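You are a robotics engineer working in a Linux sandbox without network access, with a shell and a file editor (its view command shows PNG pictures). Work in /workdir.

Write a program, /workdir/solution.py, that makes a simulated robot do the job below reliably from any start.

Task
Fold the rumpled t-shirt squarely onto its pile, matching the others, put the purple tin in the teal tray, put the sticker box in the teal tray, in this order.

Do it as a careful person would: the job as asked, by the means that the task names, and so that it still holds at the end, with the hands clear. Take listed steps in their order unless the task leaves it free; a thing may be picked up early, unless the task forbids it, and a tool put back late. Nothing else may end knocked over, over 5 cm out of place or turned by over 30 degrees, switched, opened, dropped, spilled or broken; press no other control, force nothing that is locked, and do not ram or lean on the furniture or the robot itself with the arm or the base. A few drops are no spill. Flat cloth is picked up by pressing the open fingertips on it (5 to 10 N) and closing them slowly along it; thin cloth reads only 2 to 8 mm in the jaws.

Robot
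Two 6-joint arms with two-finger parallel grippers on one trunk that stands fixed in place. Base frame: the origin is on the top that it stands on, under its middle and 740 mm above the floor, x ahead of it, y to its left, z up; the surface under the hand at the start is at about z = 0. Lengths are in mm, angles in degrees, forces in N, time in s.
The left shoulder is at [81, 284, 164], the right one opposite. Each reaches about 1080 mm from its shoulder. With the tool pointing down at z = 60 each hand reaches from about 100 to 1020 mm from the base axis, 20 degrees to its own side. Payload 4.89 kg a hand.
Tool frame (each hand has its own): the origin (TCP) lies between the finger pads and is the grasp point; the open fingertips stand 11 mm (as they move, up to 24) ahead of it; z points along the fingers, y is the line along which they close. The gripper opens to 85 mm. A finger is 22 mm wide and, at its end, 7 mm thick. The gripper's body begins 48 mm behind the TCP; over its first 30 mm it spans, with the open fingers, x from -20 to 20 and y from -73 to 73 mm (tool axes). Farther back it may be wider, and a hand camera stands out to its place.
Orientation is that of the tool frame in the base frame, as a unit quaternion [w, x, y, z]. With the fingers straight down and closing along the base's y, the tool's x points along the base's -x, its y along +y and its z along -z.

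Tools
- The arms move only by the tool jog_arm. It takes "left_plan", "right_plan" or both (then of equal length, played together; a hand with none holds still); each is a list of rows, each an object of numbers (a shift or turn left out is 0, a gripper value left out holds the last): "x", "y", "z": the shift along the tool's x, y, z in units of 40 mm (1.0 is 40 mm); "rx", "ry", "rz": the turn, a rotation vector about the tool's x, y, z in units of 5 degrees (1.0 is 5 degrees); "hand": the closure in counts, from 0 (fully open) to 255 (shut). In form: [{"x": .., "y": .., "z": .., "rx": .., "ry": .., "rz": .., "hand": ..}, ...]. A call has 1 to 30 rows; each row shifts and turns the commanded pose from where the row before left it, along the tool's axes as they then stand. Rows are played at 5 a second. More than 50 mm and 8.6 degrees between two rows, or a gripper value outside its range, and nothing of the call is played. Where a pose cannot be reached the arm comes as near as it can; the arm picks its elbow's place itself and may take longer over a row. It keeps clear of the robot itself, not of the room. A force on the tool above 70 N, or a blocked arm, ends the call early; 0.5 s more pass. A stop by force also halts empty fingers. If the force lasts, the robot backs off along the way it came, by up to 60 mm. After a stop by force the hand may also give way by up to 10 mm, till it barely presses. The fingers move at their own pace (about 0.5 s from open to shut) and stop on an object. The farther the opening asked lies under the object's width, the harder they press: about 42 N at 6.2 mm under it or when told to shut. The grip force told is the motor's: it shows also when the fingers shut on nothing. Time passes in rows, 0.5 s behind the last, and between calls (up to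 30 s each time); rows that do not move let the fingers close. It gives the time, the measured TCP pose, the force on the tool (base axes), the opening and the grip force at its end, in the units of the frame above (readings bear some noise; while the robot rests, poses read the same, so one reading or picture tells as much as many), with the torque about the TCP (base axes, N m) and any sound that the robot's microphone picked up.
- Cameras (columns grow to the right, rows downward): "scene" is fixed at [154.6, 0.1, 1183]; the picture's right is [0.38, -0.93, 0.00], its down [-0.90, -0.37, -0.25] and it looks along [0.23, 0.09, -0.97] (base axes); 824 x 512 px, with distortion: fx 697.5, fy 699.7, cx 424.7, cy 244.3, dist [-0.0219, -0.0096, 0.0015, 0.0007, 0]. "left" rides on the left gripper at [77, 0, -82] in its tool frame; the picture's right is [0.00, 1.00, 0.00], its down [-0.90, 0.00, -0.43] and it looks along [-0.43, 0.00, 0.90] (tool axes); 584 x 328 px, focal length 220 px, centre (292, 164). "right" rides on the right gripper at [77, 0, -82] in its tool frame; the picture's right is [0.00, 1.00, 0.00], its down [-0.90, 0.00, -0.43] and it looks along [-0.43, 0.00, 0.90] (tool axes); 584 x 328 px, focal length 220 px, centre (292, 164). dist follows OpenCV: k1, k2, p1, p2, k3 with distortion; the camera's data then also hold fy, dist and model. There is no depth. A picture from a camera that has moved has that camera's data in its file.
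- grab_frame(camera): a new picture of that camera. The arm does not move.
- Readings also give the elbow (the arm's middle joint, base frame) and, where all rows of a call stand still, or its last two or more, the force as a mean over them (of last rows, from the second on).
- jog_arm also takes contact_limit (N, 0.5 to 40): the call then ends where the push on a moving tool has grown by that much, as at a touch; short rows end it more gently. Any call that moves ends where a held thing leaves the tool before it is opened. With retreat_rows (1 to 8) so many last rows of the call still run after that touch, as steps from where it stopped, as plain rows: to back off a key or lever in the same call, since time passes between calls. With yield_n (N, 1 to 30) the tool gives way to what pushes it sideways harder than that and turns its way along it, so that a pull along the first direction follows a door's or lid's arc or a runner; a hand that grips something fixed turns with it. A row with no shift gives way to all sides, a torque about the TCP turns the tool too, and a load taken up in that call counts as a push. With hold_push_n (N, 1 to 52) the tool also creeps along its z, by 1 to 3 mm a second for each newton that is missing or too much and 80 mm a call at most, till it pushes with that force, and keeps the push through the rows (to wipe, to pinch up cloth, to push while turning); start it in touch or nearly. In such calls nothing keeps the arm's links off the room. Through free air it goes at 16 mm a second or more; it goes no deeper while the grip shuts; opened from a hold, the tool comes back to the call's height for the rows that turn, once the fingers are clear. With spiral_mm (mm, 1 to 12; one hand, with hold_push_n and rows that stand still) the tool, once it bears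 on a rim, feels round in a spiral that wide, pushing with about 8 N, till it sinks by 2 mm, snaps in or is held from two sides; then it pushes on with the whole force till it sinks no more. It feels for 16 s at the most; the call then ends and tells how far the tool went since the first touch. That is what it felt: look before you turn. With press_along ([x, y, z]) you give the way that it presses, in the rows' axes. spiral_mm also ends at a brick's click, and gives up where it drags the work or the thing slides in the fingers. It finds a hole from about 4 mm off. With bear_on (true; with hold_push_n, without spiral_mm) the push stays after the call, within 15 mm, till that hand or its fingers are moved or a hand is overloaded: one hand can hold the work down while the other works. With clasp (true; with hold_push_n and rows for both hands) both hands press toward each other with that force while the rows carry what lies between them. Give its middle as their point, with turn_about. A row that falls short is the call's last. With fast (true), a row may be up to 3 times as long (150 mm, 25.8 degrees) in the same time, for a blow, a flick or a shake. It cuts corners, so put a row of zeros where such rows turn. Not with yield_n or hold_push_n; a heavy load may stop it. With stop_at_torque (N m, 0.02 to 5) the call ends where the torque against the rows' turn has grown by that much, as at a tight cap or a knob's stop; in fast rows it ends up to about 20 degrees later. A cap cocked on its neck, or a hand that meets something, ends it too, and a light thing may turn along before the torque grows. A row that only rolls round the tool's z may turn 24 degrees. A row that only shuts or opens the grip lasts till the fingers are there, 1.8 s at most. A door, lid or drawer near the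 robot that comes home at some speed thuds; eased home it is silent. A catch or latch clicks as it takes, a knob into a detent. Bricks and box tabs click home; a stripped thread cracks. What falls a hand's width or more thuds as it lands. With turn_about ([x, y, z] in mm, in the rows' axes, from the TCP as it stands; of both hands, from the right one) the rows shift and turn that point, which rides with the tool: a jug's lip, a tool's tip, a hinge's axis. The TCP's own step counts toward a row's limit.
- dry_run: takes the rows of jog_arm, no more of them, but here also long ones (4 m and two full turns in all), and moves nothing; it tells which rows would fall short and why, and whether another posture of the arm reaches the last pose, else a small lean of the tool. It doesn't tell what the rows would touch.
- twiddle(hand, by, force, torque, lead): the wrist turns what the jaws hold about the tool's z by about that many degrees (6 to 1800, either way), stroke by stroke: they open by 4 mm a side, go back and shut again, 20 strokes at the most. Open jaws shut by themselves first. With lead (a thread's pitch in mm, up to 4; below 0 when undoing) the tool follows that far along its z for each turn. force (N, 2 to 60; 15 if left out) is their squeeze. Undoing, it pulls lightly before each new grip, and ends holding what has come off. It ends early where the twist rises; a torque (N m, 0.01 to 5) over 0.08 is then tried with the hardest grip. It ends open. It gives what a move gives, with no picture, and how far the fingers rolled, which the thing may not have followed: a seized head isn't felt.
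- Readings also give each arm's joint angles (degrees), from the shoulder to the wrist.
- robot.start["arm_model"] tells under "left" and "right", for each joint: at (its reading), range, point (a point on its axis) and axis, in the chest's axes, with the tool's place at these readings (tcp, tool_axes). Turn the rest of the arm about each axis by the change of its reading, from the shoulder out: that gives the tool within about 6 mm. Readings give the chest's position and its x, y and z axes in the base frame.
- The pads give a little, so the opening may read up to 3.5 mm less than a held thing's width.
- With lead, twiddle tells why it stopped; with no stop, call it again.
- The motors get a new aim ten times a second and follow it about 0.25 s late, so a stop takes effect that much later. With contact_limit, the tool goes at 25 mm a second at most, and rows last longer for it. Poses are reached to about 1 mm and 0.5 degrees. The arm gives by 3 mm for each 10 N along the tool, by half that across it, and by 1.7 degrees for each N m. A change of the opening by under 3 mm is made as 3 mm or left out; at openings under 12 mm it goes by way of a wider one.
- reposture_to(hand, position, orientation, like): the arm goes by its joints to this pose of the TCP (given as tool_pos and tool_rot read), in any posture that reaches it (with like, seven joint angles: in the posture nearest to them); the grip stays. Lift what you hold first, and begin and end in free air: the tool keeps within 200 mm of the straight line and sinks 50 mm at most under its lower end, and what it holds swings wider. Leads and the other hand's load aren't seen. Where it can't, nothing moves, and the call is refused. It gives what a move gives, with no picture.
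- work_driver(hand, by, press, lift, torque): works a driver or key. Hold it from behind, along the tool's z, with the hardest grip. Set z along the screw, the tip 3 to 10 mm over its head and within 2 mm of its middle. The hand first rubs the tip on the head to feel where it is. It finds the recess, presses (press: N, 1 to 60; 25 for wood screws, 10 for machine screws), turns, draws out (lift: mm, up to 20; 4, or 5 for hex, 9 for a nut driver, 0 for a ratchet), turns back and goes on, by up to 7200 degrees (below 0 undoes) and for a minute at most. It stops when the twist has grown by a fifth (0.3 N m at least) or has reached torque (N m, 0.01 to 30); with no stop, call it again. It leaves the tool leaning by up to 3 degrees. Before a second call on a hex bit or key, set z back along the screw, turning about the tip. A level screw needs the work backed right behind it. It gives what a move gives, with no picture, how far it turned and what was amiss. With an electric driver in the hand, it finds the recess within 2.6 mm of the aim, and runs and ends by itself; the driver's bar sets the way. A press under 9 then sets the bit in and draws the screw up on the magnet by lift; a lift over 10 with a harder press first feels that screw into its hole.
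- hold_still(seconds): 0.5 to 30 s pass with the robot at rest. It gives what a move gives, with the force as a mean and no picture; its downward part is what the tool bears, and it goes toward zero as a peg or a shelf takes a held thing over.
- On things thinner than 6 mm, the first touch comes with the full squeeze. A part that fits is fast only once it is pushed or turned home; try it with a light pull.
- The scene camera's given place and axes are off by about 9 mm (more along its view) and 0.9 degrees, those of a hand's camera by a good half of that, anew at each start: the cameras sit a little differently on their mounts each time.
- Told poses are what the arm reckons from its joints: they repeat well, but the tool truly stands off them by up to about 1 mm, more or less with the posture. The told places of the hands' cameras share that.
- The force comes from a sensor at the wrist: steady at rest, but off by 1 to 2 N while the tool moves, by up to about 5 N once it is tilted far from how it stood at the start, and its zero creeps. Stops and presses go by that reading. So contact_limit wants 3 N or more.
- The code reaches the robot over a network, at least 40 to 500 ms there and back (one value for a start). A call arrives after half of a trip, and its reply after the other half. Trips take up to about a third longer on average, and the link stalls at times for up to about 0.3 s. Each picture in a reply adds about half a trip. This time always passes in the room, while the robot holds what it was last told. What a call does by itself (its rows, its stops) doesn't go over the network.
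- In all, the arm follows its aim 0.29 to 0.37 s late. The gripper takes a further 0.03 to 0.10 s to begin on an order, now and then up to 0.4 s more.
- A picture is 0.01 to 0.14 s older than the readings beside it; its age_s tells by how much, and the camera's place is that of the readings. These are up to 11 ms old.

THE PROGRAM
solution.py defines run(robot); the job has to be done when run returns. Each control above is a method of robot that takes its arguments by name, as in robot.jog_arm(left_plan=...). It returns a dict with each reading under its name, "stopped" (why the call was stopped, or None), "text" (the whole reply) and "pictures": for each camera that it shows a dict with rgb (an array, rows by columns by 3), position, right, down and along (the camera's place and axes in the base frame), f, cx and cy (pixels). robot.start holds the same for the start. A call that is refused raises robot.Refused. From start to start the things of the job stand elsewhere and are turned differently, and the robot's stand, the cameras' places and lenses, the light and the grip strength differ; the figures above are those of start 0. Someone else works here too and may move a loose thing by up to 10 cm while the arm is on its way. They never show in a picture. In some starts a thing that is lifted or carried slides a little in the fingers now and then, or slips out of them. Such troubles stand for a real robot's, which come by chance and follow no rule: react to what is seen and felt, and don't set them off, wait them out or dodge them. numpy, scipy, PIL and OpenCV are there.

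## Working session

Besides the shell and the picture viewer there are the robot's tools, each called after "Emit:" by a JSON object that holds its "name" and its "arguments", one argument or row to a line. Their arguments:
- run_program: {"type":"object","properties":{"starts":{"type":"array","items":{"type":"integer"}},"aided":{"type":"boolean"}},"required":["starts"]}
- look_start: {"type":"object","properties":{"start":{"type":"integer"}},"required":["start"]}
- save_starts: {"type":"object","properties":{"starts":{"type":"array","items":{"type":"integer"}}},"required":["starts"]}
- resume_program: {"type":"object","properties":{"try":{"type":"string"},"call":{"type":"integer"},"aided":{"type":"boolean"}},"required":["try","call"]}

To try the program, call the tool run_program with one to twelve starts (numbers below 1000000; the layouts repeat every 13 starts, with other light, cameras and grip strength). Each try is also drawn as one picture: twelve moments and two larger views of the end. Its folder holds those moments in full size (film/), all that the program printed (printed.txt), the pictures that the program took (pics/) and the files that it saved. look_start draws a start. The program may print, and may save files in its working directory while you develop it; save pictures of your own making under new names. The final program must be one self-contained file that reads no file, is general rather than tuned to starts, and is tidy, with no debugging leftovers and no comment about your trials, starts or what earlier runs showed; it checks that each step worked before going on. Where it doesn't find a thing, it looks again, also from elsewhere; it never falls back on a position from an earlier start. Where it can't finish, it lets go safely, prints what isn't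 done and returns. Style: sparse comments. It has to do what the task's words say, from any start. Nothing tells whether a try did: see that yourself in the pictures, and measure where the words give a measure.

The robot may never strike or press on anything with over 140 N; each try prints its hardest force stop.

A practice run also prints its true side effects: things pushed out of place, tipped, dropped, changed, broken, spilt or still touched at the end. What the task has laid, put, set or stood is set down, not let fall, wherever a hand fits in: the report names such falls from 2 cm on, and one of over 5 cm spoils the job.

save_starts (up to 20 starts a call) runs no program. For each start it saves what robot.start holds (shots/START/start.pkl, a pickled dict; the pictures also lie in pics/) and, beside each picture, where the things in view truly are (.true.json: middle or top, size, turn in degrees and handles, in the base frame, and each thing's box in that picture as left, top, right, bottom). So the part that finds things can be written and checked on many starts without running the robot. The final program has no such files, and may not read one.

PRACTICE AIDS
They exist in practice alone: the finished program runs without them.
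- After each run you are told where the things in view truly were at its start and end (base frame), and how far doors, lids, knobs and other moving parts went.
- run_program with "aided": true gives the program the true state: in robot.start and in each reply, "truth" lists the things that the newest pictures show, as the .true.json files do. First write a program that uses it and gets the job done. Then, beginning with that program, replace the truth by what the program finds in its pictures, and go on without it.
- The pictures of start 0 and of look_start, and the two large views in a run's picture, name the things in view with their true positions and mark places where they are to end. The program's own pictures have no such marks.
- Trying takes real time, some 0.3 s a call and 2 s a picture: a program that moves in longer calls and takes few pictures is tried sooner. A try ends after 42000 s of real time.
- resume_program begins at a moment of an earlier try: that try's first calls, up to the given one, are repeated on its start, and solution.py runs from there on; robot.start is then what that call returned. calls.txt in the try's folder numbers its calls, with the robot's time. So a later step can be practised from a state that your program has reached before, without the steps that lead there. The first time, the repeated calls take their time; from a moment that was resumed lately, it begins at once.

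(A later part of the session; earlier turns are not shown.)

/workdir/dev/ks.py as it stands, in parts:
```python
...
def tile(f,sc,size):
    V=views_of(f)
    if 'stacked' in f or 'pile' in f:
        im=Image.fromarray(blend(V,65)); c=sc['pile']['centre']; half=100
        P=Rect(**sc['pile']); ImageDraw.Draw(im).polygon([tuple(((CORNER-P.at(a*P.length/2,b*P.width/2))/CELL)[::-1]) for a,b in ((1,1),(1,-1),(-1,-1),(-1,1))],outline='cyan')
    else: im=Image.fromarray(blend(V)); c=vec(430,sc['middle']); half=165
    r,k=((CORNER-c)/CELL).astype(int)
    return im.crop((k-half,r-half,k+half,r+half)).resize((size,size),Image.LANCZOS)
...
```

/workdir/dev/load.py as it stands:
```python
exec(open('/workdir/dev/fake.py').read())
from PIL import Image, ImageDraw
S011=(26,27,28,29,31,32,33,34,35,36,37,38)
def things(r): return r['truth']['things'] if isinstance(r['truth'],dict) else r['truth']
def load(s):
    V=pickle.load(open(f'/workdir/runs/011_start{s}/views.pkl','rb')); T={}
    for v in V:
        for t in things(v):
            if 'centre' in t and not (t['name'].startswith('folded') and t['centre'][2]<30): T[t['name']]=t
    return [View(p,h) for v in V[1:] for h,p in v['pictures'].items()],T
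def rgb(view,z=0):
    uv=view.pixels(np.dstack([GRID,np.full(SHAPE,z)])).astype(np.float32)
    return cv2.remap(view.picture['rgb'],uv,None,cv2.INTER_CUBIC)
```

Emit:
{"name": "run_program", "arguments": {
  "starts": [130,131,132,133,134,135,136,137,138,139,140,141],
  "aided": false
}}

```text
start 130: the program ran to its end; ended at 651 s after 413 calls; force stops 0; side effects: none; picture: runs/023_start130/film.png
truly, at the start (base frame, mm): orange t-shirt middle [518.0, 59.0, 32.0], its own corners (two of the hem, then the upper outer ends) [[439.0, 55.0, 1.0], [511.0, 64.0, 1.0], [567.0, -39.0, 1.0], [463.0, 136.0, 1.0]], the middle of its top edge [602.0, 37.0, 5.0], 20% lying open; purple tin middle [596.0, -245.0, 9.0], turned 76.0 degrees; tee tray top [482.0, -266.0, 4.0], turned 88.0 degrees; sticker box middle [592.0, -350.0, 10.0], turned 119.0 degrees; teal tray middle [482.0, -266.0, 11.0], turned 88.0 degrees; folded orange t-shirt middle [259.0, -294.0, 43.0], turned 96.0 degrees; folded orange t-shirt middle [257.0, -289.0, 22.0], turned 93.0 degrees; shirt basket middle [378.0, 538.0, 45.0], turned 180.0 degrees; shirt board middle [260.0, -289.0, 6.0], turned 95.0 degrees
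truly, at the end (base frame, mm): orange t-shirt middle [285.0, -290.0, 69.0], its own corners (two of the hem, then the upper outer ends) [[198.0, -323.0, 64.0], [209.0, -259.0, 68.0], [277.0, -286.0, 79.0], [255.0, -270.0, 59.0]], the middle of its top edge [162.0, -306.0, 55.0], 28% lying open; purple tin middle [484.0, -222.0, 13.0], turned 76.0 degrees; tee tray top [482.0, -266.0, 4.0], turned 88.0 degrees; sticker box middle [483.0, -304.0, 14.0], turned 90.0 degrees; teal tray middle [482.0, -266.0, 11.0], turned 88.0 degrees; folded orange t-shirt middle [260.0, -294.0, 43.0], turned 96.0 degrees; folded orange t-shirt middle [257.0, -289.0, 22.0], turned 94.0 degrees; shirt board middle [260.0, -289.0, 6.0], turned 95.0 degrees

start 131: the program ran to its end; ended at 520 s after 292 calls; force stops 0; side effects: none; picture: runs/023_start131/film.png
truly, at the start (base frame, mm): orange t-shirt middle [512.0, 41.0, 32.0], its own corners (two of the hem, then the upper outer ends) [[591.0, 45.0, 1.0], [519.0, 36.0, 1.0], [463.0, 139.0, 1.0], [567.0, -36.0, 1.0]], the middle of its top edge [428.0, 63.0, 5.0], 20% lying open; purple tin middle [583.0, -261.0, 9.0], turned 79.0 degrees; tee tray top [482.0, -303.0, 4.0], turned 90.0 degrees; sticker box middle [574.0, -354.0, 10.0], turned 89.0 degrees; teal tray middle [482.0, -303.0, 11.0], turned 90.0 degrees
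truly, at the end (base frame, mm): orange t-shirt middle [280.0, -275.0, 69.0], its own corners (two of the hem, then the upper outer ends) [[176.0, -306.0, 64.0], [213.0, -236.0, 60.0], [272.0, -218.0, 63.0], [253.0, -320.0, 63.0]], the middle of its top edge [167.0, -259.0, 55.0], 25% lying open; purple tin middle [482.0, -259.0, 13.0], turned 124.0 degrees; tee tray top [482.0, -303.0, 4.0], turned 90.0 degrees; sticker box middle [483.0, -340.0, 14.0], turned 90.0 degrees; teal tray middle [482.0, -303.0, 11.0], turned 90.0 degrees; folded orange t-shirt middle [264.0, -269.0, 43.0], turned 81.0 degrees; folded orange t-shirt middle [267.0, -256.0, 22.0], turned 78.0 degrees; shirt board middle [266.0, -264.0, 6.0], turned 79.0 degrees

start 132: the program ran to its end; ended at 534 s after 310 calls; force stops 0; side effects: none; picture: runs/023_start132/film.png
truly, at the start (base frame, mm): orange t-shirt middle [518.0, 109.0, 32.0], its own corners (two of the hem, then the upper outer ends) [[439.0, 105.0, 1.0], [511.0, 114.0, 1.0], [567.0, 11.0, 1.0], [463.0, 186.0, 1.0]], the middle of its top edge [602.0, 87.0, 5.0], 20% lying open; purple tin middle [590.0, -181.0, 9.0], turned 72.0 degrees; tee tray top [480.0, -260.0, 4.0], turned 90.0 degrees; sticker box middle [582.0, -295.0, 10.0], turned 102.0 degrees; teal tray middle [480.0, -260.0, 11.0], turned 90.0 degrees; folded orange t-shirt middle [270.0, -281.0, 43.0], turned 96.0 degrees; folded orange t-shirt middle [268.0, -276.0, 22.0], turned 93.0 degrees; shirt basket middle [356.0, 553.0, 45.0], turned -169.0 degrees; shirt board middle [271.0, -276.0, 6.0], turned 95.0 degrees
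truly, at the end (base frame, mm): orange t-shirt middle [293.0, -285.0, 68.0], its own corners (two of the hem, then the upper outer ends) [[207.0, -357.0, 64.0], [211.0, -253.0, 68.0], [252.0, -327.0, 77.0], [279.0, -335.0, 73.0]], the middle of its top edge [178.0, -309.0, 55.0], 28% lying open; purple tin middle [481.0, -216.0, 13.0], turned 72.0 degrees; tee tray top [480.0, -260.0, 4.0], turned 90.0 degrees; sticker box middle [482.0, -297.0, 14.0], turned 90.0 degrees; teal tray middle [480.0, -260.0, 11.0], turned 90.0 degrees; folded orange t-shirt middle [270.0, -281.0, 43.0], turned 96.0 degrees; folded orange t-shirt middle [268.0, -276.0, 22.0], turned 93.0 degrees; shirt board middle [271.0, -276.0, 6.0], turned 95.0 degrees

start 133: the program ran to its end; ended at 396 s after 272 calls; force stops 0; side effects: none; picture: runs/023_start133/film.png
truly, at the start (base frame, mm): orange t-shirt middle [512.0, 41.0, 32.0], its own corners (two of the hem, then the upper outer ends) [[591.0, 45.0, 1.0], [519.0, 36.0, 1.0], [463.0, 139.0, 1.0], [567.0, -36.0, 1.0]], the middle of its top edge [428.0, 63.0, 5.0], 20% lying open; purple tin middle [598.0, -255.0, 9.0], turned 102.0 degrees; tee tray top [483.0, -280.0, 4.0], turned 89.0 degrees; sticker box middle [587.0, -357.0, 10.0], turned 95.0 degrees; teal tray middle [483.0, -280.0, 11.0], turned 89.0 degrees; shirt basket middle [329.0, 488.0, 45.0], turned -179.0 degrees; folded orange t-shirt middle [264.0, -226.0, 43.0], turned 86.0 degrees; folded orange t-shirt middle [266.0, -214.0, 22.0], turned 84.0 degrees
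truly, at the end (base frame, mm): orange t-shirt middle [278.0, -226.0, 67.0], its own corners (two of the hem, then the upper outer ends) [[197.0, -268.0, 59.0], [208.0, -185.0, 67.0], [249.0, -266.0, 77.0], [239.0, -213.0, 63.0]], the middle of its top edge [154.0, -201.0, 55.0], 29% lying open; purple tin middle [483.0, -235.0, 13.0], turned 102.0 degrees; tee tray top [483.0, -280.0, 4.0], turned 89.0 degrees; sticker box middle [483.0, -318.0, 14.0], turned 90.0 degrees; teal tray middle [483.0, -280.0, 11.0], turned 89.0 degrees; folded orange t-shirt middle [264.0, -226.0, 43.0], turned 86.0 degrees; folded orange t-shirt middle [266.0, -214.0, 22.0], turned 84.0 degrees; shirt board middle [266.0, -221.0, 6.0], turned 85.0 degrees

start 134: the program ran to its end; ended at 936 s after 566 calls; force stops 0; side effects: none; picture: runs/023_start134/film.png
truly, at the start (base frame, mm): orange t-shirt middle [518.0, 59.0, 32.0], its own corners (two of the hem, then the upper outer ends) [[439.0, 55.0, 1.0], [511.0, 64.0, 1.0], [567.0, -39.0, 1.0], [463.0, 136.0, 1.0]], the middle of its top edge [602.0, 37.0, 5.0], 20% lying open; purple tin middle [606.0, -232.0, 9.0], turned 83.0 degrees; tee tray top [480.0, -310.0, 4.0], turned 90.0 degrees; sticker box middle [573.0, -350.0, 10.0], turned 90.0 degrees; teal tray middle [480.0, -310.0, 11.0], turned 90.0 degrees; shirt basket middle [386.0, 534.0, 45.0], turned -179.0 degrees
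truly, at the end (base frame, mm): orange t-shirt middle [280.0, -244.0, 67.0], its own corners (two of the hem, then the upper outer ends) [[212.0, -296.0, 63.0], [200.0, -221.0, 59.0], [213.0, -244.0, 82.0], [248.0, -309.0, 66.0]], the middle of its top edge [163.0, -254.0, 55.0], 28% lying open; purple tin middle [479.0, -266.0, 13.0], turned 114.0 degrees; tee tray top [480.0, -310.0, 4.0], turned 90.0 degrees; sticker box middle [479.0, -347.0, 14.0], turned 90.0 degrees; teal tray middle [480.0, -310.0, 11.0], turned 90.0 degrees; folded orange t-shirt middle [268.0, -250.0, 43.0], turned 96.0 degrees; folded orange t-shirt middle [265.0, -246.0, 22.0], turned 93.0 degrees; shirt board middle [268.0, -245.0, 6.0], turned 95.0 degrees

start 135: the program ran to its end; ended at 954 s after 542 calls; force stops 0; side effects: none; picture: runs/023_start135/film.png
truly, at the start (base frame, mm): orange t-shirt middle [518.0, 59.0, 32.0], its own corners (two of the hem, then the upper outer ends) [[439.0, 55.0, 1.0], [511.0, 64.0, 1.0], [567.0, -39.0, 1.0], [463.0, 136.0, 1.0]], the middle of its top edge [602.0, 37.0, 5.0], 20% lying open; purple tin middle [610.0, -241.0, 9.0], turned 86.0 degrees; tee tray top [474.0, -305.0, 4.0], turned 90.0 degrees; sticker box middle [587.0, -339.0, 10.0], turned 89.0 degrees; teal tray middle [474.0, -305.0, 11.0], turned 90.0 degrees; folded orange t-shirt middle [260.0, -241.0, 43.0], turned 86.0 degrees; shirt basket middle [327.0, 500.0, 45.0], turned -168.0 degrees; folded orange t-shirt middle [262.0, -229.0, 22.0], turned 83.0 degrees; shirt board middle [261.0, -236.0, 6.0], turned 85.0 degrees
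truly, at the end (base frame, mm): orange t-shirt middle [279.0, -243.0, 69.0], its own corners (two of the hem, then the upper outer ends) [[190.0, -291.0, 62.0], [225.0, -188.0, 59.0], [263.0, -212.0, 69.0], [253.0, -222.0, 69.0]], the middle of its top edge [146.0, -252.0, 55.0], 31% lying open; purple tin middle [472.0, -258.0, 13.0], turned 86.0 degrees; tee tray top [474.0, -305.0, 4.0], turned 91.0 degrees; sticker box middle [472.0, -339.0, 14.0], turned 89.0 degrees; teal tray middle [474.0, -305.0, 11.0], turned 91.0 degrees; folded orange t-shirt middle [261.0, -241.0, 43.0], turned 86.0 degrees; folded orange t-shirt middle [262.0, -229.0, 22.0], turned 83.0 degrees; shirt board middle [261.0, -236.0, 6.0], turned 85.0 degrees

start 136: the program ran to its end; ended at 1768 s after 981 calls; force stops 0; side effects: none; picture: runs/023_start136/film.png
truly, at the start (base frame, mm): orange t-shirt middle [518.0, -141.0, 32.0], its own corners (two of the hem, then the upper outer ends) [[439.0, -145.0, 1.0], [511.0, -136.0, 1.0], [567.0, -239.0, 1.0], [463.0, -64.0, 1.0]], the middle of its top edge [602.0, -163.0, 5.0], 20% lying open; purple tin middle [580.0, -444.0, 9.0], turned 102.0 degrees; tee tray top [480.0, -510.0, 4.0], turned 90.0 degrees; sticker box middle [604.0, -543.0, 10.0], turned 78.0 degrees; teal tray middle [480.0, -510.0, 11.0], turned 90.0 degrees; folded orange t-shirt middle [282.0, -557.0, 43.0], turned 92.0 degrees; folded orange t-shirt middle [282.0, -550.0, 22.0], turned 90.0 degrees; shirt board middle [283.0, -552.0, 6.0], turned 91.0 degrees
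truly, at the end (base frame, mm): orange t-shirt middle [297.0, -557.0, 68.0], its own corners (two of the hem, then the upper outer ends) [[230.0, -611.0, 73.0], [222.0, -532.0, 69.0], [258.0, -529.0, 67.0], [272.0, -606.0, 62.0]], the middle of its top edge [179.0, -552.0, 55.0], 27% lying open; purple tin middle [480.0, -466.0, 13.0], turned 148.0 degrees; tee tray top [480.0, -510.0, 4.0], turned 90.0 degrees; sticker box middle [480.0, -548.0, 14.0], turned 90.0 degrees; teal tray middle [480.0, -510.0, 11.0], turned 90.0 degrees; folded orange t-shirt middle [284.0, -553.0, 43.0], turned 89.0 degrees; folded orange t-shirt middle [283.0, -549.0, 22.0], turned 89.0 degrees; shirt board middle [283.0, -552.0, 6.0], turned 91.0 degrees; shirt basket middle [333.0, 297.0, 45.0], turned 169.0 degrees

start 137: the program ran to its end; ended at 1629 s after 903 calls; force stops 0; side effects: none; picture: runs/023_start137/film.png
truly, at the start (base frame, mm): orange t-shirt middle [512.0, -159.0, 32.0], its own corners (two of the hem, then the upper outer ends) [[591.0, -155.0, 1.0], [519.0, -164.0, 1.0], [463.0, -61.0, 1.0], [567.0, -236.0, 1.0]], the middle of its top edge [428.0, -137.0, 5.0], 20% lying open; purple tin middle [607.0, -439.0, 9.0], turned 81.0 degrees; tee tray top [476.0, -519.0, 4.0], turned 93.0 degrees; sticker box middle [576.0, -555.0, 10.0], turned 90.0 degrees; folded orange t-shirt middle [258.0, -566.0, 43.0], turned 84.0 degrees; shirt basket middle [379.0, 293.0, 45.0], turned 178.0 degrees; folded orange t-shirt middle [260.0, -553.0, 22.0], turned 81.0 degrees
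truly, at the end (base frame, mm): orange t-shirt middle [396.0, -73.0, 7.0], its own corners (two of the hem, then the upper outer ends) [[561.0, -273.0, 5.0], [282.0, -288.0, 2.0], [176.0, -37.0, 1.0], [582.0, 56.0, 20.0]], the middle of its top edge [359.0, 43.0, 2.0], 81% lying open; purple tin middle [607.0, -439.0, 9.0], turned 81.0 degrees; tee tray top [476.0, -519.0, 4.0], turned 93.0 degrees; sticker box middle [576.0, -555.0, 10.0], turned 90.0 degrees; shirt basket middle [379.0, 293.0, 45.0], turned 178.0 degrees
Not done: fold the t-shirt onto its pile; put the purple tin in the teal tray; put the sticker box in the teal tray (the shirt would not lie flat).

start 138: the program ran to its end; ended at 932 s after 539 calls; force stops 0; side effects: none; picture: runs/023_start138/film.png
truly, at the start (base frame, mm): orange t-shirt middle [512.0, 91.0, 32.0], its own corners (two of the hem, then the upper outer ends) [[591.0, 95.0, 1.0], [519.0, 86.0, 1.0], [463.0, 189.0, 1.0], [567.0, 14.0, 1.0]], the middle of its top edge [428.0, 113.0, 5.0], 20% lying open; purple tin middle [576.0, -217.0, 9.0], turned 86.0 degrees; tee tray top [480.0, -260.0, 4.0], turned 90.0 degrees; sticker box middle [574.0, -305.0, 10.0], turned 83.0 degrees; teal tray middle [480.0, -260.0, 11.0], turned 90.0 degrees; folded orange t-shirt middle [275.0, -311.0, 43.0], turned 96.0 degrees; folded orange t-shirt middle [273.0, -307.0, 22.0], turned 94.0 degrees; shirt basket middle [314.0, 567.0, 45.0], turned -172.0 degrees
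truly, at the end (base frame, mm): orange t-shirt middle [294.0, -310.0, 69.0], its own corners (two of the hem, then the upper outer ends) [[218.0, -363.0, 57.0], [216.0, -284.0, 55.0], [259.0, -329.0, 87.0], [318.0, -378.0, 65.0]], the middle of its top edge [173.0, -316.0, 55.0], 27% lying open; purple tin middle [480.0, -215.0, 13.0], turned 146.0 degrees; tee tray top [480.0, -260.0, 4.0], turned 90.0 degrees; sticker box middle [480.0, -297.0, 14.0], turned 90.0 degrees; teal tray middle [480.0, -260.0, 11.0], turned 90.0 degrees; folded orange t-shirt middle [277.0, -306.0, 43.0], turned 94.0 degrees; folded orange t-shirt middle [275.0, -306.0, 22.0], turned 94.0 degrees; shirt board middle [276.0, -306.0, 6.0], turned 95.0 degrees

start 139: the program ran to its end; ended at 726 s after 388 calls; force stops 0; side effects: none; picture: runs/023_start139/film.png
truly, at the start (base frame, mm): orange t-shirt middle [518.0, 109.0, 32.0], its own corners (two of the hem, then the upper outer ends) [[439.0, 105.0, 1.0], [511.0, 114.0, 1.0], [567.0, 11.0, 1.0], [463.0, 186.0, 1.0]], the middle of its top edge [602.0, 87.0, 5.0], 20% lying open; purple tin middle [602.0, -181.0, 9.0], turned 94.0 degrees; tee tray top [478.0, -168.0, 4.0], turned 88.0 degrees; sticker box middle [597.0, -303.0, 10.0], turned 96.0 degrees; teal tray middle [478.0, -168.0, 11.0], turned 88.0 degrees; shirt basket middle [377.0, 538.0, 45.0], turned 177.0 degrees; folded orange t-shirt middle [247.0, -180.0, 43.0], turned 73.0 degrees; folded orange t-shirt middle [252.0, -174.0, 22.0], turned 70.0 degrees
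truly, at the end (base frame, mm): orange t-shirt middle [266.0, -186.0, 69.0], its own corners (two of the hem, then the upper outer ends) [[180.0, -207.0, 57.0], [220.0, -138.0, 73.0], [210.0, -200.0, 77.0], [225.0, -134.0, 76.0]], the middle of its top edge [161.0, -136.0, 55.0], 27% lying open; purple tin middle [479.0, -124.0, 13.0], turned 95.0 degrees; tee tray top [478.0, -168.0, 4.0], turned 89.0 degrees; sticker box middle [479.0, -205.0, 14.0], turned 90.0 degrees; teal tray middle [478.0, -168.0, 11.0], turned 89.0 degrees; folded orange t-shirt middle [248.0, -181.0, 43.0], turned 73.0 degrees; folded orange t-shirt middle [252.0, -174.0, 22.0], turned 70.0 degrees; shirt board middle [250.0, -176.0, 6.0], turned 71.0 degrees

start 140: the program ran to its end; ended at 1012 s after 539 calls; force stops 0; side effects: none; picture: runs/023_start140/film.png
truly, at the start (base frame, mm): orange t-shirt middle [518.0, 59.0, 32.0], its own corners (two of the hem, then the upper outer ends) [[439.0, 55.0, 1.0], [511.0, 64.0, 1.0], [567.0, -39.0, 1.0], [463.0, 136.0, 1.0]], the middle of its top edge [602.0, 37.0, 5.0], 20% lying open; purple tin middle [585.0, -228.0, 9.0], turned 91.0 degrees; tee tray top [473.0, -309.0, 4.0], turned 88.0 degrees; sticker box middle [597.0, -340.0, 10.0], turned 106.0 degrees; shirt basket middle [349.0, 489.0, 45.0], turned -164.0 degrees; teal tray middle [473.0, -309.0, 11.0], turned 88.0 degrees; folded orange t-shirt middle [266.0, -281.0, 43.0], turned 92.0 degrees; folded orange t-shirt middle [266.0, -273.0, 22.0], turned 90.0 degrees; shirt board middle [267.0, -276.0, 6.0], turned 91.0 degrees
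truly, at the end (base frame, mm): orange t-shirt middle [291.0, -279.0, 69.0], its own corners (two of the hem, then the upper outer ends) [[221.0, -337.0, 61.0], [212.0, -243.0, 66.0], [216.0, -300.0, 66.0], [283.0, -301.0, 67.0]], the middle of its top edge [179.0, -295.0, 57.0], 27% lying open; purple tin middle [474.0, -264.0, 13.0], turned 91.0 degrees; tee tray top [474.0, -309.0, 4.0], turned 88.0 degrees; sticker box middle [473.0, -346.0, 14.0], turned 90.0 degrees; teal tray middle [474.0, -309.0, 11.0], turned 88.0 degrees; folded orange t-shirt middle [267.0, -281.0, 43.0], turned 92.0 degrees; folded orange t-shirt middle [266.0, -273.0, 22.0], turned 90.0 degrees; shirt board middle [267.0, -276.0, 6.0], turned 91.0 degrees

start 141: the program ran to its end; ended at 397 s after 270 calls; force stops 0; side effects: none; picture: runs/023_start141/film.png
truly, at the start (base frame, mm): orange t-shirt middle [512.0, 91.0, 32.0], its own corners (two of the hem, then the upper outer ends) [[591.0, 95.0, 1.0], [519.0, 86.0, 1.0], [463.0, 189.0, 1.0], [567.0, 14.0, 1.0]], the middle of its top edge [428.0, 113.0, 5.0], 20% lying open; purple tin middle [575.0, -197.0, 9.0], turned 99.0 degrees; tee tray top [477.0, -271.0, 4.0], turned 93.0 degrees; sticker box middle [603.0, -309.0, 10.0], turned 101.0 degrees; teal tray middle [477.0, -271.0, 11.0], turned 93.0 degrees; folded orange t-shirt middle [259.0, -259.0, 43.0], turned 86.0 degrees; shirt basket middle [337.0, 545.0, 45.0], turned -175.0 degrees; folded orange t-shirt middle [260.0, -247.0, 22.0], turned 84.0 degrees; shirt board middle [260.0, -254.0, 6.0], turned 85.0 degrees
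truly, at the end (base frame, mm): orange t-shirt middle [280.0, -256.0, 70.0], its own corners (two of the hem, then the upper outer ends) [[195.0, -294.0, 62.0], [206.0, -233.0, 65.0], [262.0, -190.0, 73.0], [241.0, -289.0, 63.0]], the middle of its top edge [164.0, -243.0, 55.0], 25% lying open; purple tin middle [475.0, -228.0, 13.0], turned 129.0 degrees; tee tray top [477.0, -271.0, 4.0], turned 93.0 degrees; sticker box middle [480.0, -309.0, 14.0], turned 91.0 degrees; teal tray middle [477.0, -271.0, 11.0], turned 93.0 degrees; folded orange t-shirt middle [259.0, -259.0, 43.0], turned 86.0 degrees; folded orange t-shirt middle [261.0, -247.0, 22.0], turned 84.0 degrees; shirt board middle [260.0, -254.0, 6.0], turned 85.0 degrees
```

```bash
cd /workdir; for s in 130 131 132 133 134 135 136 137 138 139 140 141; do echo "== $s"; grep -E "STAGE|TROUBLE|PILE|VETO|STRIP|spread" runs/023_start$s/log.txt | sed -E 's/^STAGE ([0-9]+) ([a-z]+) area ([0-9a-zA-Z.]+) hem (None|False|\[\[.*\]\]) up ([A-Za-z]+) L ([0-9A-Za-z]+)/\2:\5:\6/' | cut -c1-150 | awk '{ if ($0 ~ /^(heap|drawn|hung|laid|hemmed|folded|piled):/) printf "%s ", $0; else print "\n   " $0 }' | sed 's/:None:None//g; s/:False:False//g' | grep -v '^$'; echo; done; cat dev/ks.py
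```

```text
== 130
heap drawn hung laid laid:True:426 hemmed:True:432 hemmed 
   TROUBLE the cloth could not be pinched
hemmed laid:False:321 hemmed:True:437 hemmed:True:432 hemmed:False:437 
   spread [213, 41] 3.5 L 437 W 307 neck 14 full 0.99 sleeves 194 creased 0.065 slack 0.0
   STRIP 4.5 189
   PILE over [[far, left], [near, right]] [[5.0, 2.0], [-2.0, 6.0]] bulge [5, 4] aside -7 logo 4316 [ 7.52249573 -7.34906813] top 38.0

== 131
heap drawn hung laid:False:350 hemmed:False:436 
   spread [230, 48] -0.1 L 436 W 314 neck 1 full 1.0 sleeves 184 creased 0.0 slack 0.0
   STRIP 0.6 171
   PILE over [[far, left], [near, right]] [[-0.0, -6.0], [-1.0, 2.0]] bulge [4, 5] aside -5 logo 4328 [-5.66248137 -4.59587891] top 42.0

== 132
heap drawn hung laid:False:330 hemmed:True:430 hemmed:True:428 hemmed:False:434 
   spread [214, 58] 3.2 L 434 W 306 neck 8 full 0.998 sleeves 224 creased 0.0 slack 0.0
   STRIP 4.3 170
   PILE over [[far, left], [near, right]] [[6.0, -3.0], [-5.0, 15.0]] bulge [2, 8] aside -8 logo 4520 [ 9.45999706 -7.98958942] top 36.0

== 133
heap drawn hung laid:True:335 hemmed:False:434 
   spread [219, 81] -1.2 L 434 W 302 neck 1 full 0.997 sleeves 192 creased 0.0 slack 0.0
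   STRIP -1.2 172
   PILE over [[far, left], [near, right]] [[0.0, 4.0], [10.0, 4.0]] bulge [4, 3] aside 6 logo 4772 [-8.98020205  5.67247454] top 36.0

== 134
heap drawn hung laid:False:317 hemmed:True:433 hemmed:True:430 hemmed:False:439 
   spread [210, 38] 4.9 L 439 W 303 neck 13 full 0.988 sleeves 168 creased 0.008 slack 0.0
   STRIP 9.7 183
   TROUBLE the sides are not folded squarely
folded drawn hung laid laid laid:False:352 hemmed:False:431 
   spread [228, 45] 0.2 L 431 W 302 neck 10 full 1.0 sleeves 184 creased 0.003 slack 0.0
   STRIP 2.1 178
   PILE over [[far, left], [near, right]] [[4.0, 7.0], [-0.0, -2.0]] bulge [3, 4] aside 13 logo 4740 [-9.5559118  12.93259885] top 36.0
   TROUBLE the purple tin was missed
   TROUBLE stopped in row 3 (right hand): the held thing left the tool; the commanded pose is now the measured one

== 135
heap drawn hung laid laid laid:False:304 hemmed:True:437 hemmed:True:384 hemmed:False:434 
   spread [214, 67] -2.2 L 434 W 307 neck 9 full 0.998 sleeves 204 creased 0.067 slack 0.0
   STRIP -2.1 177
   PILE over [[far, left], [near, right]] [[0.0, 4.0], [6.0, 17.0]] bulge [5, 13] aside 7 logo 4804 [-7.8186865   6.95314115] top 42.0
piled drawn hung laid laid:True:401 hemmed:False:404 
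   spread [239, 68] 1.1 L 404 W 308 neck 23 full 0.997 sleeves 201 creased 0.196 slack 0.0
   STRIP 2.2 187
   PILE over [[far, left], [near, right]] [[6.0, 4.0], [13.0, 16.0]] bulge [2, 6] aside -16 logo 4680 [ -1.1449663  -16.38577066] top 38.0

== 136
heap drawn hung laid laid:False:424 hemmed:True:380 hemmed:False:427 
   spread [223, -139] 1.4 L 427 W 308 neck 11 full 0.998 sleeves 190 creased 0.007 slack 0.0
   VETO right hand would fall short: row 7 (row 7: the arm would meet the robot's body; short by 3.0 mm and 0.0 degrees; another posture of the arm reach
   VETO right hand would fall short: row 7 (row 7: the arm would meet the robot's body; short by 3.0 mm and 0.0 degrees; another posture of the arm reach
   VETO right hand would fall short: row 7 (row 7: the arm would meet the robot's body; short by 3.0 mm and 0.0 degrees; another posture of the arm reach
   VETO right hand would fall short: row 7, 8, 9 (row 7: the arm would meet the robot's body; short by 3.0 mm and 0.0 degrees; another posture of the arm
   VETO right hand would fall short: row 7, 8 (row 7: the arm would meet the robot's body; short by 3.0 mm and 0.0 degrees; another posture of the arm re
   VETO right hand would fall short: row 7, 8 (row 7: the arm would meet the robot's body; short by 3.0 mm and 0.0 degrees; another posture of the arm re
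   VETO right hand would fall short: row 7, 8 (row 7: the arm would meet the robot's body; short by 3.0 mm and 0.0 degrees; another posture of the arm re
   VETO right hand would fall short: row 7, 8, 9 (row 7: the arm would meet the robot's body; short by 3.0 mm and 0.0 degrees; another posture of the arm
   VETO right hand would fall short: row 7, 8 (row 7: the arm would meet the robot's body; short by 3.0 mm and 0.0 degrees; another posture of the arm re
   VETO right hand would fall short: row 7, 8 (row 7: the arm would meet the robot's body; short by 3.0 mm and 0.0 degrees; another posture of the arm re
   VETO right hand would fall short: row 7, 8 (row 7: the arm would meet the robot's body; short by 3.0 mm and 0.0 degrees; another posture of the arm re
   VETO right hand would fall short: row 7, 8, 9 (row 7: the arm would meet the robot's body; short by 3.0 mm and 0.0 degrees; another posture of the arm
   VETO right hand would fall short: row 7 (row 7: the arm would meet the robot's body; short by 3.0 mm and 0.0 degrees; another posture of the arm reach
   VETO right hand would fall short: row 7, 8, 9 (row 7: the arm would meet the robot's body; short by 3.0 mm and 0.0 degrees; another posture of the arm
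   VETO right hand would fall short: row 7, 8, 9 (row 7: the arm would meet the robot's body; short by 3.0 mm and 0.0 degrees; another posture of the arm
   VETO right hand would fall short: row 7, 8, 9 (row 7: the arm would meet the robot's body; short by 3.0 mm and 0.0 degrees; another posture of the arm
   VETO right hand would fall short: row 7 (row 7: the arm would meet the robot's body; short by 44.0 mm and 5.0 degrees; another posture of the arm reac
   VETO right hand would fall short: row 7 (row 7: the arm would meet the robot's body; short by 3.0 mm and 0.0 degrees; another posture of the arm reach
   VETO right hand would fall short: row 7 (row 7: the arm would meet the robot's body; short by 3.0 mm and 0.0 degrees; another posture of the arm reach
   TROUBLE no way to reach it
folded drawn hung laid laid laid laid laid:False:327 hemmed:False:432 
   spread [228, -127] -3.0 L 432 W 300 neck -4 full 1.0 sleeves 179 creased 0.0 slack 0.0
   STRIP -1.0 165
   PILE over [[far, left], [near, right]] [[-0.0, 11.0], [5.0, -3.0]] bulge [9, 5] aside 21 logo 4516 [-13.74023909  21.3240107 ] top 40.0
piled drawn hung laid laid:False:383 hemmed:True:382 hemmed:False:430 
   spread [226, -123] -0.8 L 430 W 305 neck 14 full 1.0 sleeves 179 creased 0.008 slack 0.0
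   TROUBLE a hand fell short
folded drawn hung laid 
   TROUBLE no cloth in the fingers
hung laid laid laid laid laid:False:330 hemmed:False:427 
   spread [225, -130] -0.0 L 427 W 305 neck 3 full 1.0 sleeves 180 creased 0.0 slack 0.0
   STRIP 0.5 171
   PILE over [[far, left], [near, right]] [[2.0, -2.0], [3.0, 0.0]] bulge [5, 5] aside 8 logo 4560 [-8.10081824  7.89751991] top 38.0

== 137
heap drawn hung laid:True:328 hemmed:False:435 
   spread [217, -116] 1.7 L 435 W 307 neck -4 full 0.998 sleeves 197 creased 0.007 slack 0.0
   STRIP 2.8 187
   TROUBLE no way to reach it
folded drawn hung 
   VETO right hand would fall short: row 20 (row 20: the arm would meet the robot's body; short by 8.0 mm and 0.0 degrees; another posture of the arm rea
   VETO right hand would fall short: row 19, 20, 21 (row 19: the arm would meet the robot's body; short by 8.0 mm and 0.0 degrees; another posture of the
laid laid 
   VETO right hand would fall short: row 19, 20 (row 19: the arm would meet the robot's body; short by 4.0 mm and 0.0 degrees; another posture of the arm
   TROUBLE stopped in row 4 (right hand): the held thing left the tool; the commanded pose is now the measured one
heap drawn hung laid:False:378 hemmed:True:340 
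   VETO right hand would fall short: row 16, 17, 18 (row 16: the arm would meet the robot's body; short by 4.0 mm and 0.0 degrees; another posture of the
laid:False:422 
   spread [228, -82] 5.0 L 422 W 282 neck 33 full 0.958 sleeves 151 creased 0.067 slack 0.0
hemmed:False:423 laid:False:315 hemmed:True:438 hemmed laid:False:321 hemmed:False:438 
   spread [226, -124] 1.3 L 438 W 306 neck 11 full 1.0 sleeves 204 creased 0.003 slack 0.5
   STRIP 2.3 176
   TROUBLE no way to reach it
folded drawn 
   TROUBLE the cloth could not be pinched
drawn hung 
   VETO right hand would fall short: row 21 (row 21: the arm would meet the robot's body; short by 20.0 mm and 0.0 degrees; another posture of the arm re
laid 
   VETO right hand would fall short: row 21 (row 21: the arm would meet the robot's body; short by 4.0 mm and 0.0 degrees; another posture of the arm rea
laid:False:357 hemmed:False:372 
   spread [232, -112] -1.5 L 372 W 297 neck -8 full 0.912 sleeves 151 creased 0.145 slack 0.0
   VETO right hand would fall short: row 21 (row 21: the arm would meet the robot's body; short by 3.0 mm and 0.0 degrees; another posture of the arm rea
laid laid:False:206 hemmed:False:204 
   spread [232, -120] 10.7 L 204 W 322 neck 43 full 0.967 sleeves 167 creased 0.428 slack 0.5
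   VETO right hand would fall short: row 22 (row 22: the arm would meet the robot's body; short by 5.0 mm and 0.0 degrees; another posture of the arm rea
laid 
   VETO right hand would fall short: row 18, 19 (row 18: the arm would meet the robot's body; short by 8.0 mm and 0.0 degrees; another posture of the arm
   TROUBLE no cloth in the fingers
hung laid 
   VETO right hand would fall short: row 19, 20 (row 19: the arm would meet the robot's body; short by 5.0 mm and 0.0 degrees; another posture of the arm
laid 
   VETO right hand would fall short: row 19, 20 (row 19: the arm would meet the robot's body; short by 7.0 mm and 0.0 degrees; another posture of the arm

== 138
heap drawn hung 
   TROUBLE stopped in row 12 (left hand): the held thing left the tool; the commanded pose is now the measured one
hung laid laid laid laid laid drawn hung laid laid:True:356 hemmed:False:436 
   spread [213, 48] -0.9 L 436 W 306 neck 0 full 0.993 sleeves 197 creased 0.0 slack 0.0
   STRIP -0.0 162
   PILE over [[far, left], [near, right]] [[2.0, 4.0], [3.0, 0.0]] bulge [4, 7] aside 10 logo 4452 [-1.36399014 10.34919317] top 38.0
   TROUBLE stopped in row 1 (right hand): the held thing left the tool; the commanded pose is now the measured one
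   TROUBLE the fingers landed on the sticker box

== 139
heap drawn hung 
   TROUBLE a hand fell short
heap drawn hung laid laid laid:False:320 hemmed:True:344 hemmed:False:425 
   spread [232, 146] -0.6 L 425 W 310 neck 13 full 1.0 sleeves 217 creased 0.0 slack 0.0
   STRIP 0.2 174
   PILE over [[far, left], [near, right]] [[2.0, -0.0], [-7.0, 2.0]] bulge [4, 6] aside 8 logo 4556 [-4.27729002  8.28410693] top 42.0

== 140
heap drawn hung laid laid laid laid laid drawn hung laid laid:True:401 hemmed:True:421 hemmed:False:427 
   spread [221, 12] 1.4 L 427 W 314 neck 23 full 0.993 sleeves 170 creased 0.04 slack 0.0
   STRIP 3.0 182
   PILE over [[far, left], [near, right]] [[6.0, 1.0], [-13.0, 1.0]] bulge [5, 3] aside 16 logo 4596 [-6.63906291 15.55821831] top 40.0
   TROUBLE the sticker box has been moved
   TROUBLE the sticker box has been moved

== 141
heap drawn hung laid:False:321 hemmed:False:434 
   spread [232, 45] 1.2 L 434 W 311 neck 3 full 1.0 sleeves 180 creased 0.0 slack 0.0
   STRIP 2.5 166
   PILE over [[far, left], [near, right]] [[5.0, -1.0], [-5.0, -7.0]] bulge [5, 2] aside 11 logo 4456 [-3.55720832 10.64887486] top 42.0

exec(open('/workdir/dev/load.py').read())
def views_of(f): return [View(*v) for v in pickle.load(open(f,'rb'))]
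def blend(V,z=0):
    num=0; den=0
    for v in V:
        w=v.top(z).seen*np.exp(-np.linalg.norm(GRID-v.frame()[0][:2],axis=2)/25)
        num=num+rgb(v,z)*w[...,None]; den=den+w
    return (num/np.maximum(den,1e-30)[...,None]).astype(np.uint8)
def tile(f,sc,size):
    V=views_of(f)
    if 'stacked' in f or 'pile' in f:
        im=Image.fromarray(blend(V,65)); c=sc['pile']['centre']; half=100
        P=Rect(**sc['pile']); ImageDraw.Draw(im).polygon([tuple(((CORNER-P.at(a*P.length/2,b*P.width/2))/CELL)[::-1]) for a,b in ((1,1),(1,-1),(-1,-1),(-1,1))],outline='cyan')
    else: im=Image.fromarray(blend(V)); c=vec(430,sc['middle']); half=165
    r,k=((CORNER-c)/CELL).astype(int)
    return im.crop((k-half,r-half,k+half,r+half)).resize((size,size),Image.LANCZOS)
if __name__=='__main__':
    run=sys.argv[1]; starts=sys.argv[2].split(','); size=int(sys.argv[3]) if len(sys.argv)>3 else 200
    sl=slice(*[int(x) if x else None for x in sys.argv[4].split(':')]) if len(sys.argv)>4 else slice(None)
    per=1800//size; rows=[]
    for s in starts:
        d=f'/workdir/runs/{run}_start{s}'
        sc=pickle.load(open(d+'/scene.pkl','rb'))
        fs=[f for f in sorted(glob.glob(d+'/k*.pkl')) if f.endswith(('shirt.pkl','stacked.pkl'))][sl]
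        T=[]
        for f in fs:
            t=tile(f,sc,size); ImageDraw.Draw(t).text((3,3),f'{s} {f.split("/")[-1][1:3]}'); T.append(t)
        rows+=[T[i:i+per] for i in range(0,len(T),per)]
    if len(sys.argv)>5:
        T=sum(rows,[]); rows=[T[i:i+per] for i in range(0,len(T),per)]
    W=Image.new('RGB',(size*max(map(len,rows)),size*len(rows)))
    for i,row in enumerate(rows):
        for j,t in enumerate(row): W.paste(t,(j*size,i*size))
    W.save('/workdir/pics/v.png')
```

```bash
cd /workdir; cat > dev/kend.py <<'E'
exec(open('/workdir/dev/ks.py').read().split("if __name__")[0])
run=sys.argv[1]; starts=sys.argv[2].split(','); size=400; T=[]
for s in starts:
    d=f'/workdir/runs/{run}_start{s}'; sc=pickle.load(open(d+'/scene.pkl','rb'))
    fs=sorted(glob.glob(d+'/k*stacked.pkl'))
    if fs: t=tile(fs[-1],sc,size); ImageDraw.Draw(t).text((3,3),s); T.append(t)
W=Image.new('RGB',(size*4,size*((len(T)+3)//4)))
for i,t in enumerate(T): W.paste(t,(i%4*size,i//4*size))
W.save('/workdir/pics/v.png')
E
python3 dev/kend.py 023 130,131,132,133,134,135,136,137,138,139,140,141
```

```text
(no output)
```

View /workdir/pics/v.png

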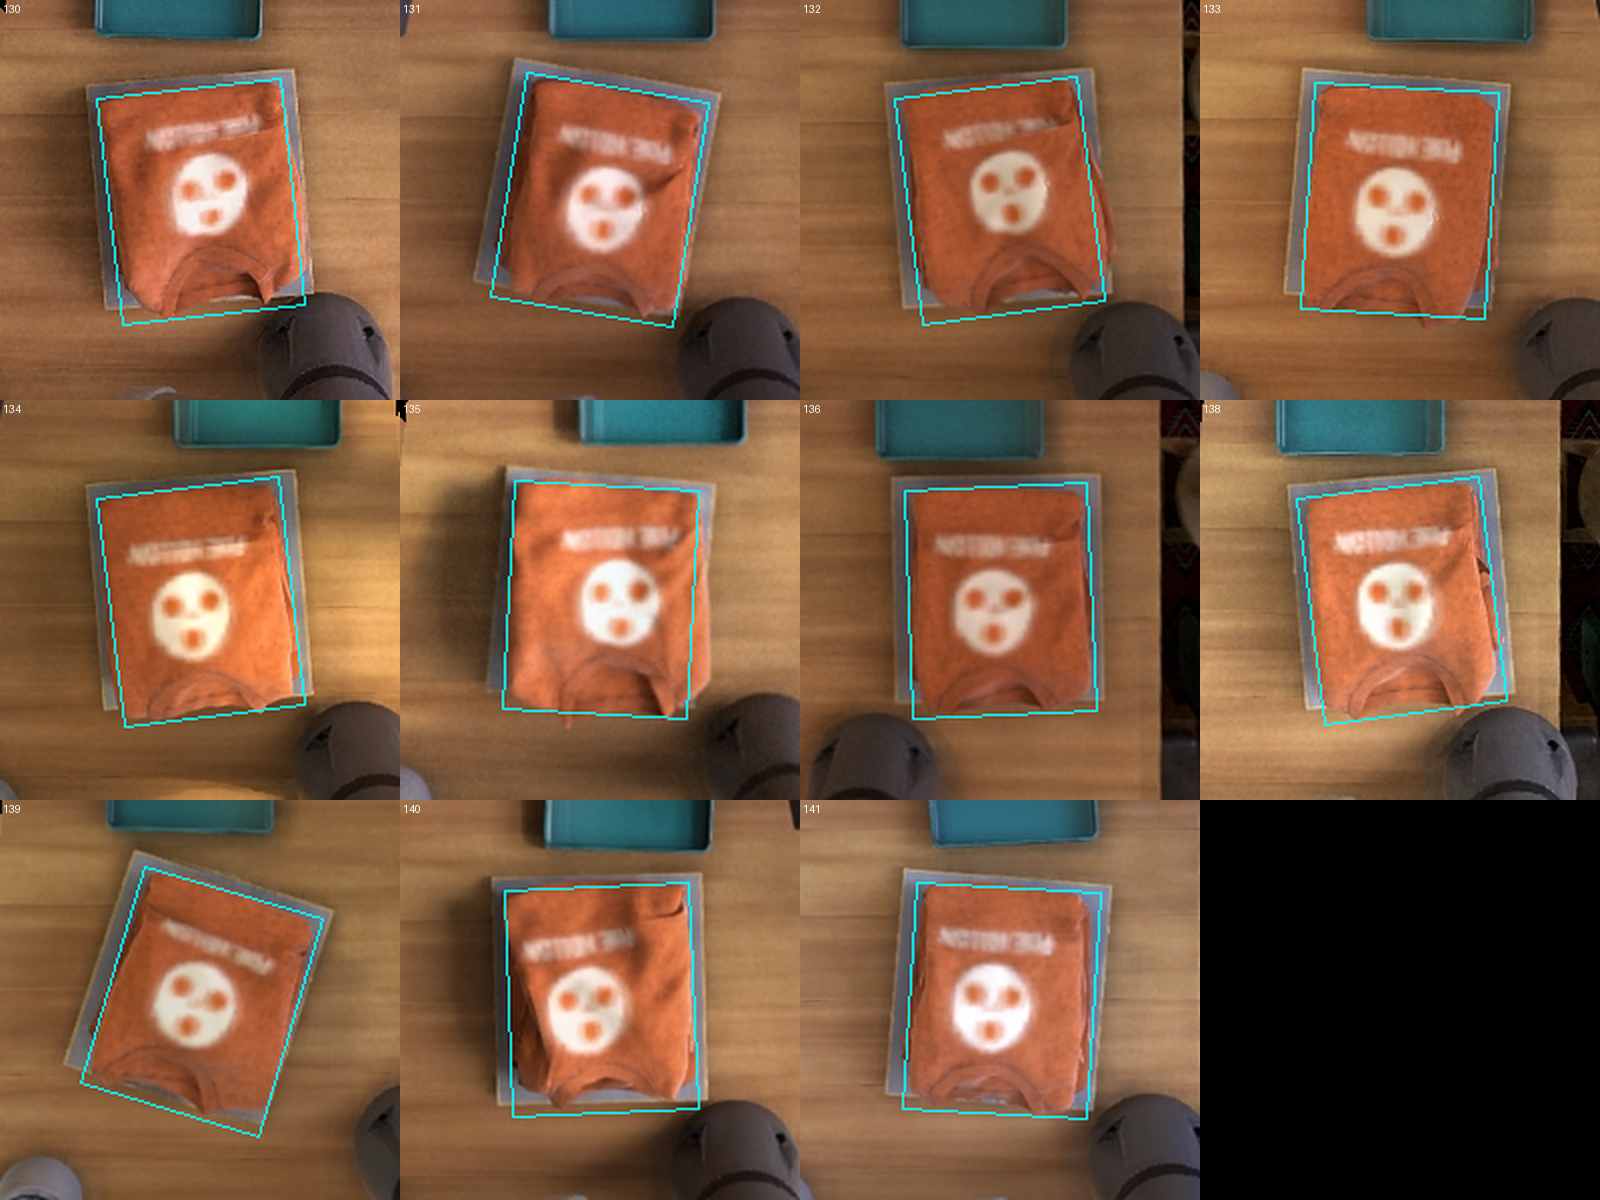

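```bash
cd /workdir; f=runs/023_start137/log.txt; grep -E "^SCENE" $f; grep -n -B12 "TROUBLE no way" $f | cut -c1-220; echo; f=runs/023_start136/log.txt; grep -E "^SCENE" $f; grep -m2 VETO $f | cut -c1-1100; grep -B4 "TROUBLE a hand fell" $f | cut -c1-600;  f=runs/023_start139/log.txt; grep -B4 "TROUBLE a hand fell" $f | cut -c1-600
```

```text
SCENE [ 261.14816284 -567.57794189] -5.946868896484374 227.0738525390625 185.67286682128906 46.0 lane -414.0 148.0 -117.0 {'purple tin': array([ 611.48928571, -448.08928571]), 'sticker box': array([ 577.95522388, -564.69722814]), 'teal tray': array([ 481.41236802, -549.04977376])}
131-    #166 t=274.4 w=19289 n=1  | l [643, -30, 147] e=[-1, 1, -3] F=[-0.1, -0.6, 0.4] g=21.8/0.0 | r [646, -176, 146] e=[-1, 0, -4] F=[-0.1, -0.1, -2.3] g=22.1/0.1  
132-    #168 t=277.4 w=19293 n=10  | l [450, 27, 438] e=[0, -1, -2] F=[0.2, -0.2, -0.6] g=85.1/0.1 | r [450, -262, 437] e=[0, 0, -3] F=[0.5, -0.4, -0.6] g=85.1/0.2  
133-KEEP 14 shirt call 170 t 277.4 None
134-RECT [527, -103] 2.8 226 189 0.896 [[-91.0, 93.0, -92.0], [-65.0, 94.0, -91.0], [-40.0, 93.0, -92.0], [-14.0, 92.0, -93.0], [12.0, 88.0, -94.0], [37.0, 85.0, -92.0], [63.0, 81.0, -92.0]]
135-    #172 t=281.8 w=19299 n=12  | l [398, 284, 469] e=[-2, -1, -1] F=[-0.1, -0.6, 0.0] g=30.1/0.0  
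136-    #173 t=285.4 w=19302 n=14  | r [417, -638, 337] e=[1, -1, -3] F=[-0.7, 0.4, -1.7] g=85.1/0.1  
137-    #176 t=287.6 w=19305 n=5  | r [417, -498, 337] e=[0, 0, -3] F=[0.4, -0.5, -1.8] g=85.1/0.0  
138-KEEP 15 pile call 177 t 287.6 
139-cannot too near the other arm at [ 253. -405.  307.]
140-cannot too near the other arm at [ 224. -447.  305.]
141-cannot too near the other arm at [ 186. -476.  254.]
142-cannot too near the other arm at [ 177. -475.  262.]
143:TROUBLE no way to reach it
--
575-    #572 t=1028.3 w=27176 n=1  | l [659, -44, 145] e=[0, 0, -5] F=[0.2, -0.2, 1.0] g=22.4/0.0 | r [671, -181, 146] e=[-1, 0, -4] F=[0.7, -0.8, -2.9] g=22.1/0.1  
576-    #574 t=1031.4 w=27179 n=10  | l [452, 27, 436] e=[2, -1, -4] F=[0.4, 0.5, 0.2] g=85.1/0.1 | r [451, -262, 437] e=[1, 0, -3] F=[1.2, -0.8, -1.3] g=85.1/0.0  
577-KEEP 39 shirt call 576 t 1031.4 None
578-RECT [547, -117] 2.3 224 175 0.91 [[-90.0, 88.0, -85.0], [-65.0, 85.0, -85.0], [-39.0, 84.0, -86.0], [-14.0, 83.0, -88.0], [11.0, 84.0, -87.0], [37.0, 85.0, -86.0], [62.0, 84.0, -84.0]]
579-    #578 t=1035.8 w=27185 n=12  | l [402, 285, 467] e=[2, 0, -3] F=[0.3, 0.6, 0.2] g=29.4/0.1  
580-    #579 t=1039.5 w=27188 n=14  | r [418, -638, 337] e=[2, -1, -3] F=[0.6, -0.6, -1.7] g=85.1/0.1  
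581-    #582 t=1041.6 w=27191 n=5  | r [417, -497, 337] e=[1, 0, -3] F=[0.3, -1.4, -2.2] g=85.1/0.1  
582-KEEP 40 pile call 583 t 1041.6 
583-cannot too near the other arm at [ 273. -389.  306.]
584-cannot too near the other arm at [ 232. -445.  303.]
585-cannot too near the other arm at [ 195. -484.  242.]
586-cannot too near the other arm at [ 186. -483.  250.]
587:TROUBLE no way to reach it

SCENE [ 286.77813721 -556.67590332] 2.3859441280364995 228.13711547851562 183.59242248535156 46.0 lane -414.0 134.0 -131.0 {'purple tin': array([ 587.02583026, -452.18450185]), 'sticker box': array([ 609.51219512, -553.14740191]), 'teal tray': array([ 483.89016663, -522.97066416])}
VETO right hand would fall short: row 7 (row 7: the arm would meet the robot's body; short by 3.0 mm and 0.0 degrees; another posture of the arm reaches the last pose) [[[458, -12, 417], [433, -276, 417]], [[475, -64, 372], [398, -277, 372]], [[500, -142, 303], [347, -278, 303]], [[525, -220, 235], [295, -279, 235]], [[541, -271, 190], [261, -279, 190]], [[556, -316, 126], [231, -280, 126]], [[556, -316, 103], [231, -280, 103]], [[556, -316, 53], [231, -280, 53]], [[556, -316, 33], [231, -280, 33]], [[556, -316, 33], [231, -280, 33]], [[556, -316, 33], [231, -280, 33]], [[556, -316, 33], [231, -280, 33]], [[555, -252, 92], [226, -240, 68]], [[552, -143, 78], [225, -170, 60]], [[551, -111, 31], [224, -150, 31]], [[551, -111, 31], [224, -150, 31]], [[551, -111, 31], [224, -127, 107]], [[551, -111, 31], [285, -149, 154]], [[551, -111, 31], [347, -170, 202]], [[551, -111, 31], [388, -185, 234]], [[551, -111, 31], [450, -207, 282]], [[551, -111, 31], [512, -228, 330]], [[551, -111, 31], [512, -228, 330]], [[551, -89, 107], [512, -228, 330]]]
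VETO right hand would fall short: row 7 (row 7: the arm would meet the robot's body; short by 3.0 mm and 0.0 degrees; another posture of the arm reaches the last pose) [[[458, -12, 417], [433, -276, 417]], [[475, -64, 372], [398, -277, 372]], [[500, -142, 303], [347, -278, 303]], [[525, -220, 235], [295, -279, 235]], [[541, -271, 190], [261, -279, 190]], [[556, -316, 126], [231, -280, 126]], [[556, -316, 103], [231, -280, 103]], [[556, -316, 53], [231, -280, 53]], [[556, -316, 33], [231, -280, 33]], [[556, -316, 33], [231, -280, 33]], [[556, -316, 33], [231, -280, 33]], [[555, -286, 77], [227, -262, 59]], [[553, -179, 94], [225, -195, 70]], [[551, -116, 35], [224, -155, 35]], [[551, -116, 35], [224, -155, 35]], [[551, -116, 35], [224, -139, 70]], [[551, -116, 35], [224, -139, 115]], [[551, -116, 35], [268, -152, 148]], [[551, -116, 35], [335, -173, 198]], [[551, -116, 35], [379, -187, 231]], [[551, -116, 35], [446, -208, 280]], [[551, -116, 35], [512, -228, 330]], [[551, -116, 35], [512, -228, 330]], [[551, -100, 115], [512, -228, 330]]]
KEEP 34 shirt call 583 t 1072.8 None
RECT [434, -178] -0.8 444 279 0.826 [[-200.0, 136.0, -98.0], [-138.0, 137.0, -103.0], [-76.0, 136.0, -102.0], [-14.0, 137.0, -101.0], [48.0, 137.0, -106.0], [110.0, 135.0, -135.0], [172.0, 135.0, -103.0]]
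    #586 t=1078.3 w=27775 n=15  | l [555, -306, 99] e=[0, -1, -4] F=[0.5, -0.1, -0.7] g=25.8/0.1 | r [228, -265, 98] e=[-2, 1, -4] F=[0.7, -0.7, 0.1] g=26.5/0.1  
    #587 t=1079.3 w=27776 n=2  | l [555, -306, 71] e=[0, -1, 18] F=[1.4, -0.4, 0.3] g=25.8/0.0 | r [228, -265, 74] e=[-1, 0, 21] F=[0.6, -1.1, 0.3] g=26.5/0.0  ["right hand out of reach, approached as far as the arm can: row 1 (row 1: the arm would meet the robot's body; short by 3.0 mm and 0.0 degrees)"]
TROUBLE a hand fell short
    #66 t=119.4 w=17260 n=2  | l [639, 140, 52] e=[0, 1, -1] F=[-0.1, -0.5, 0.3] g=25.9/0.0 | r [202, 132, 52] e=[-1, 0, 0] F=[1.1, 0.7, 0.1] g=26.4/0.1  
    #67 t=121.2 w=17277 n=2 {'contact_limit': 12} | l [639, 139, 32] e=[0, 1, -2] F=[0.6, -0.2, 0.4] g=25.9/0.0 | r [202, 133, 32] e=[-1, 0, -1] F=[0.8, 0.1, 0.2] g=26.4/0.1  
    #68 t=128.6 w=17462 n=6 {'hold_push_n': 7.0} | l [639, 139, 27] e=[0, 1, -6] F=[0.0, -1.0, 6.9] g=5.1/6.2 | r [202, 133, 27] e=[-1, 1, -6] F=[0.5, 1.8, 7.4] g=4.5/40.9  
    #69 t=130.7 w=17506 n=30  | l [630, 139, 237] e=[388, -270, -163] F=[-0.3, -0.3, -0.7] g=4.8/4.8 | r [212, 134, 198] e=[-387, -70, -202] F=[1.1, 0.2, 0.0] g=4.5/40.5  ['right hand out of reach, approached as far as the arm can: row 5 (row 5: the arm would meet the other arm; short by 39.0 mm and 0.0 degrees)']
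TROUBLE a hand fell short
```

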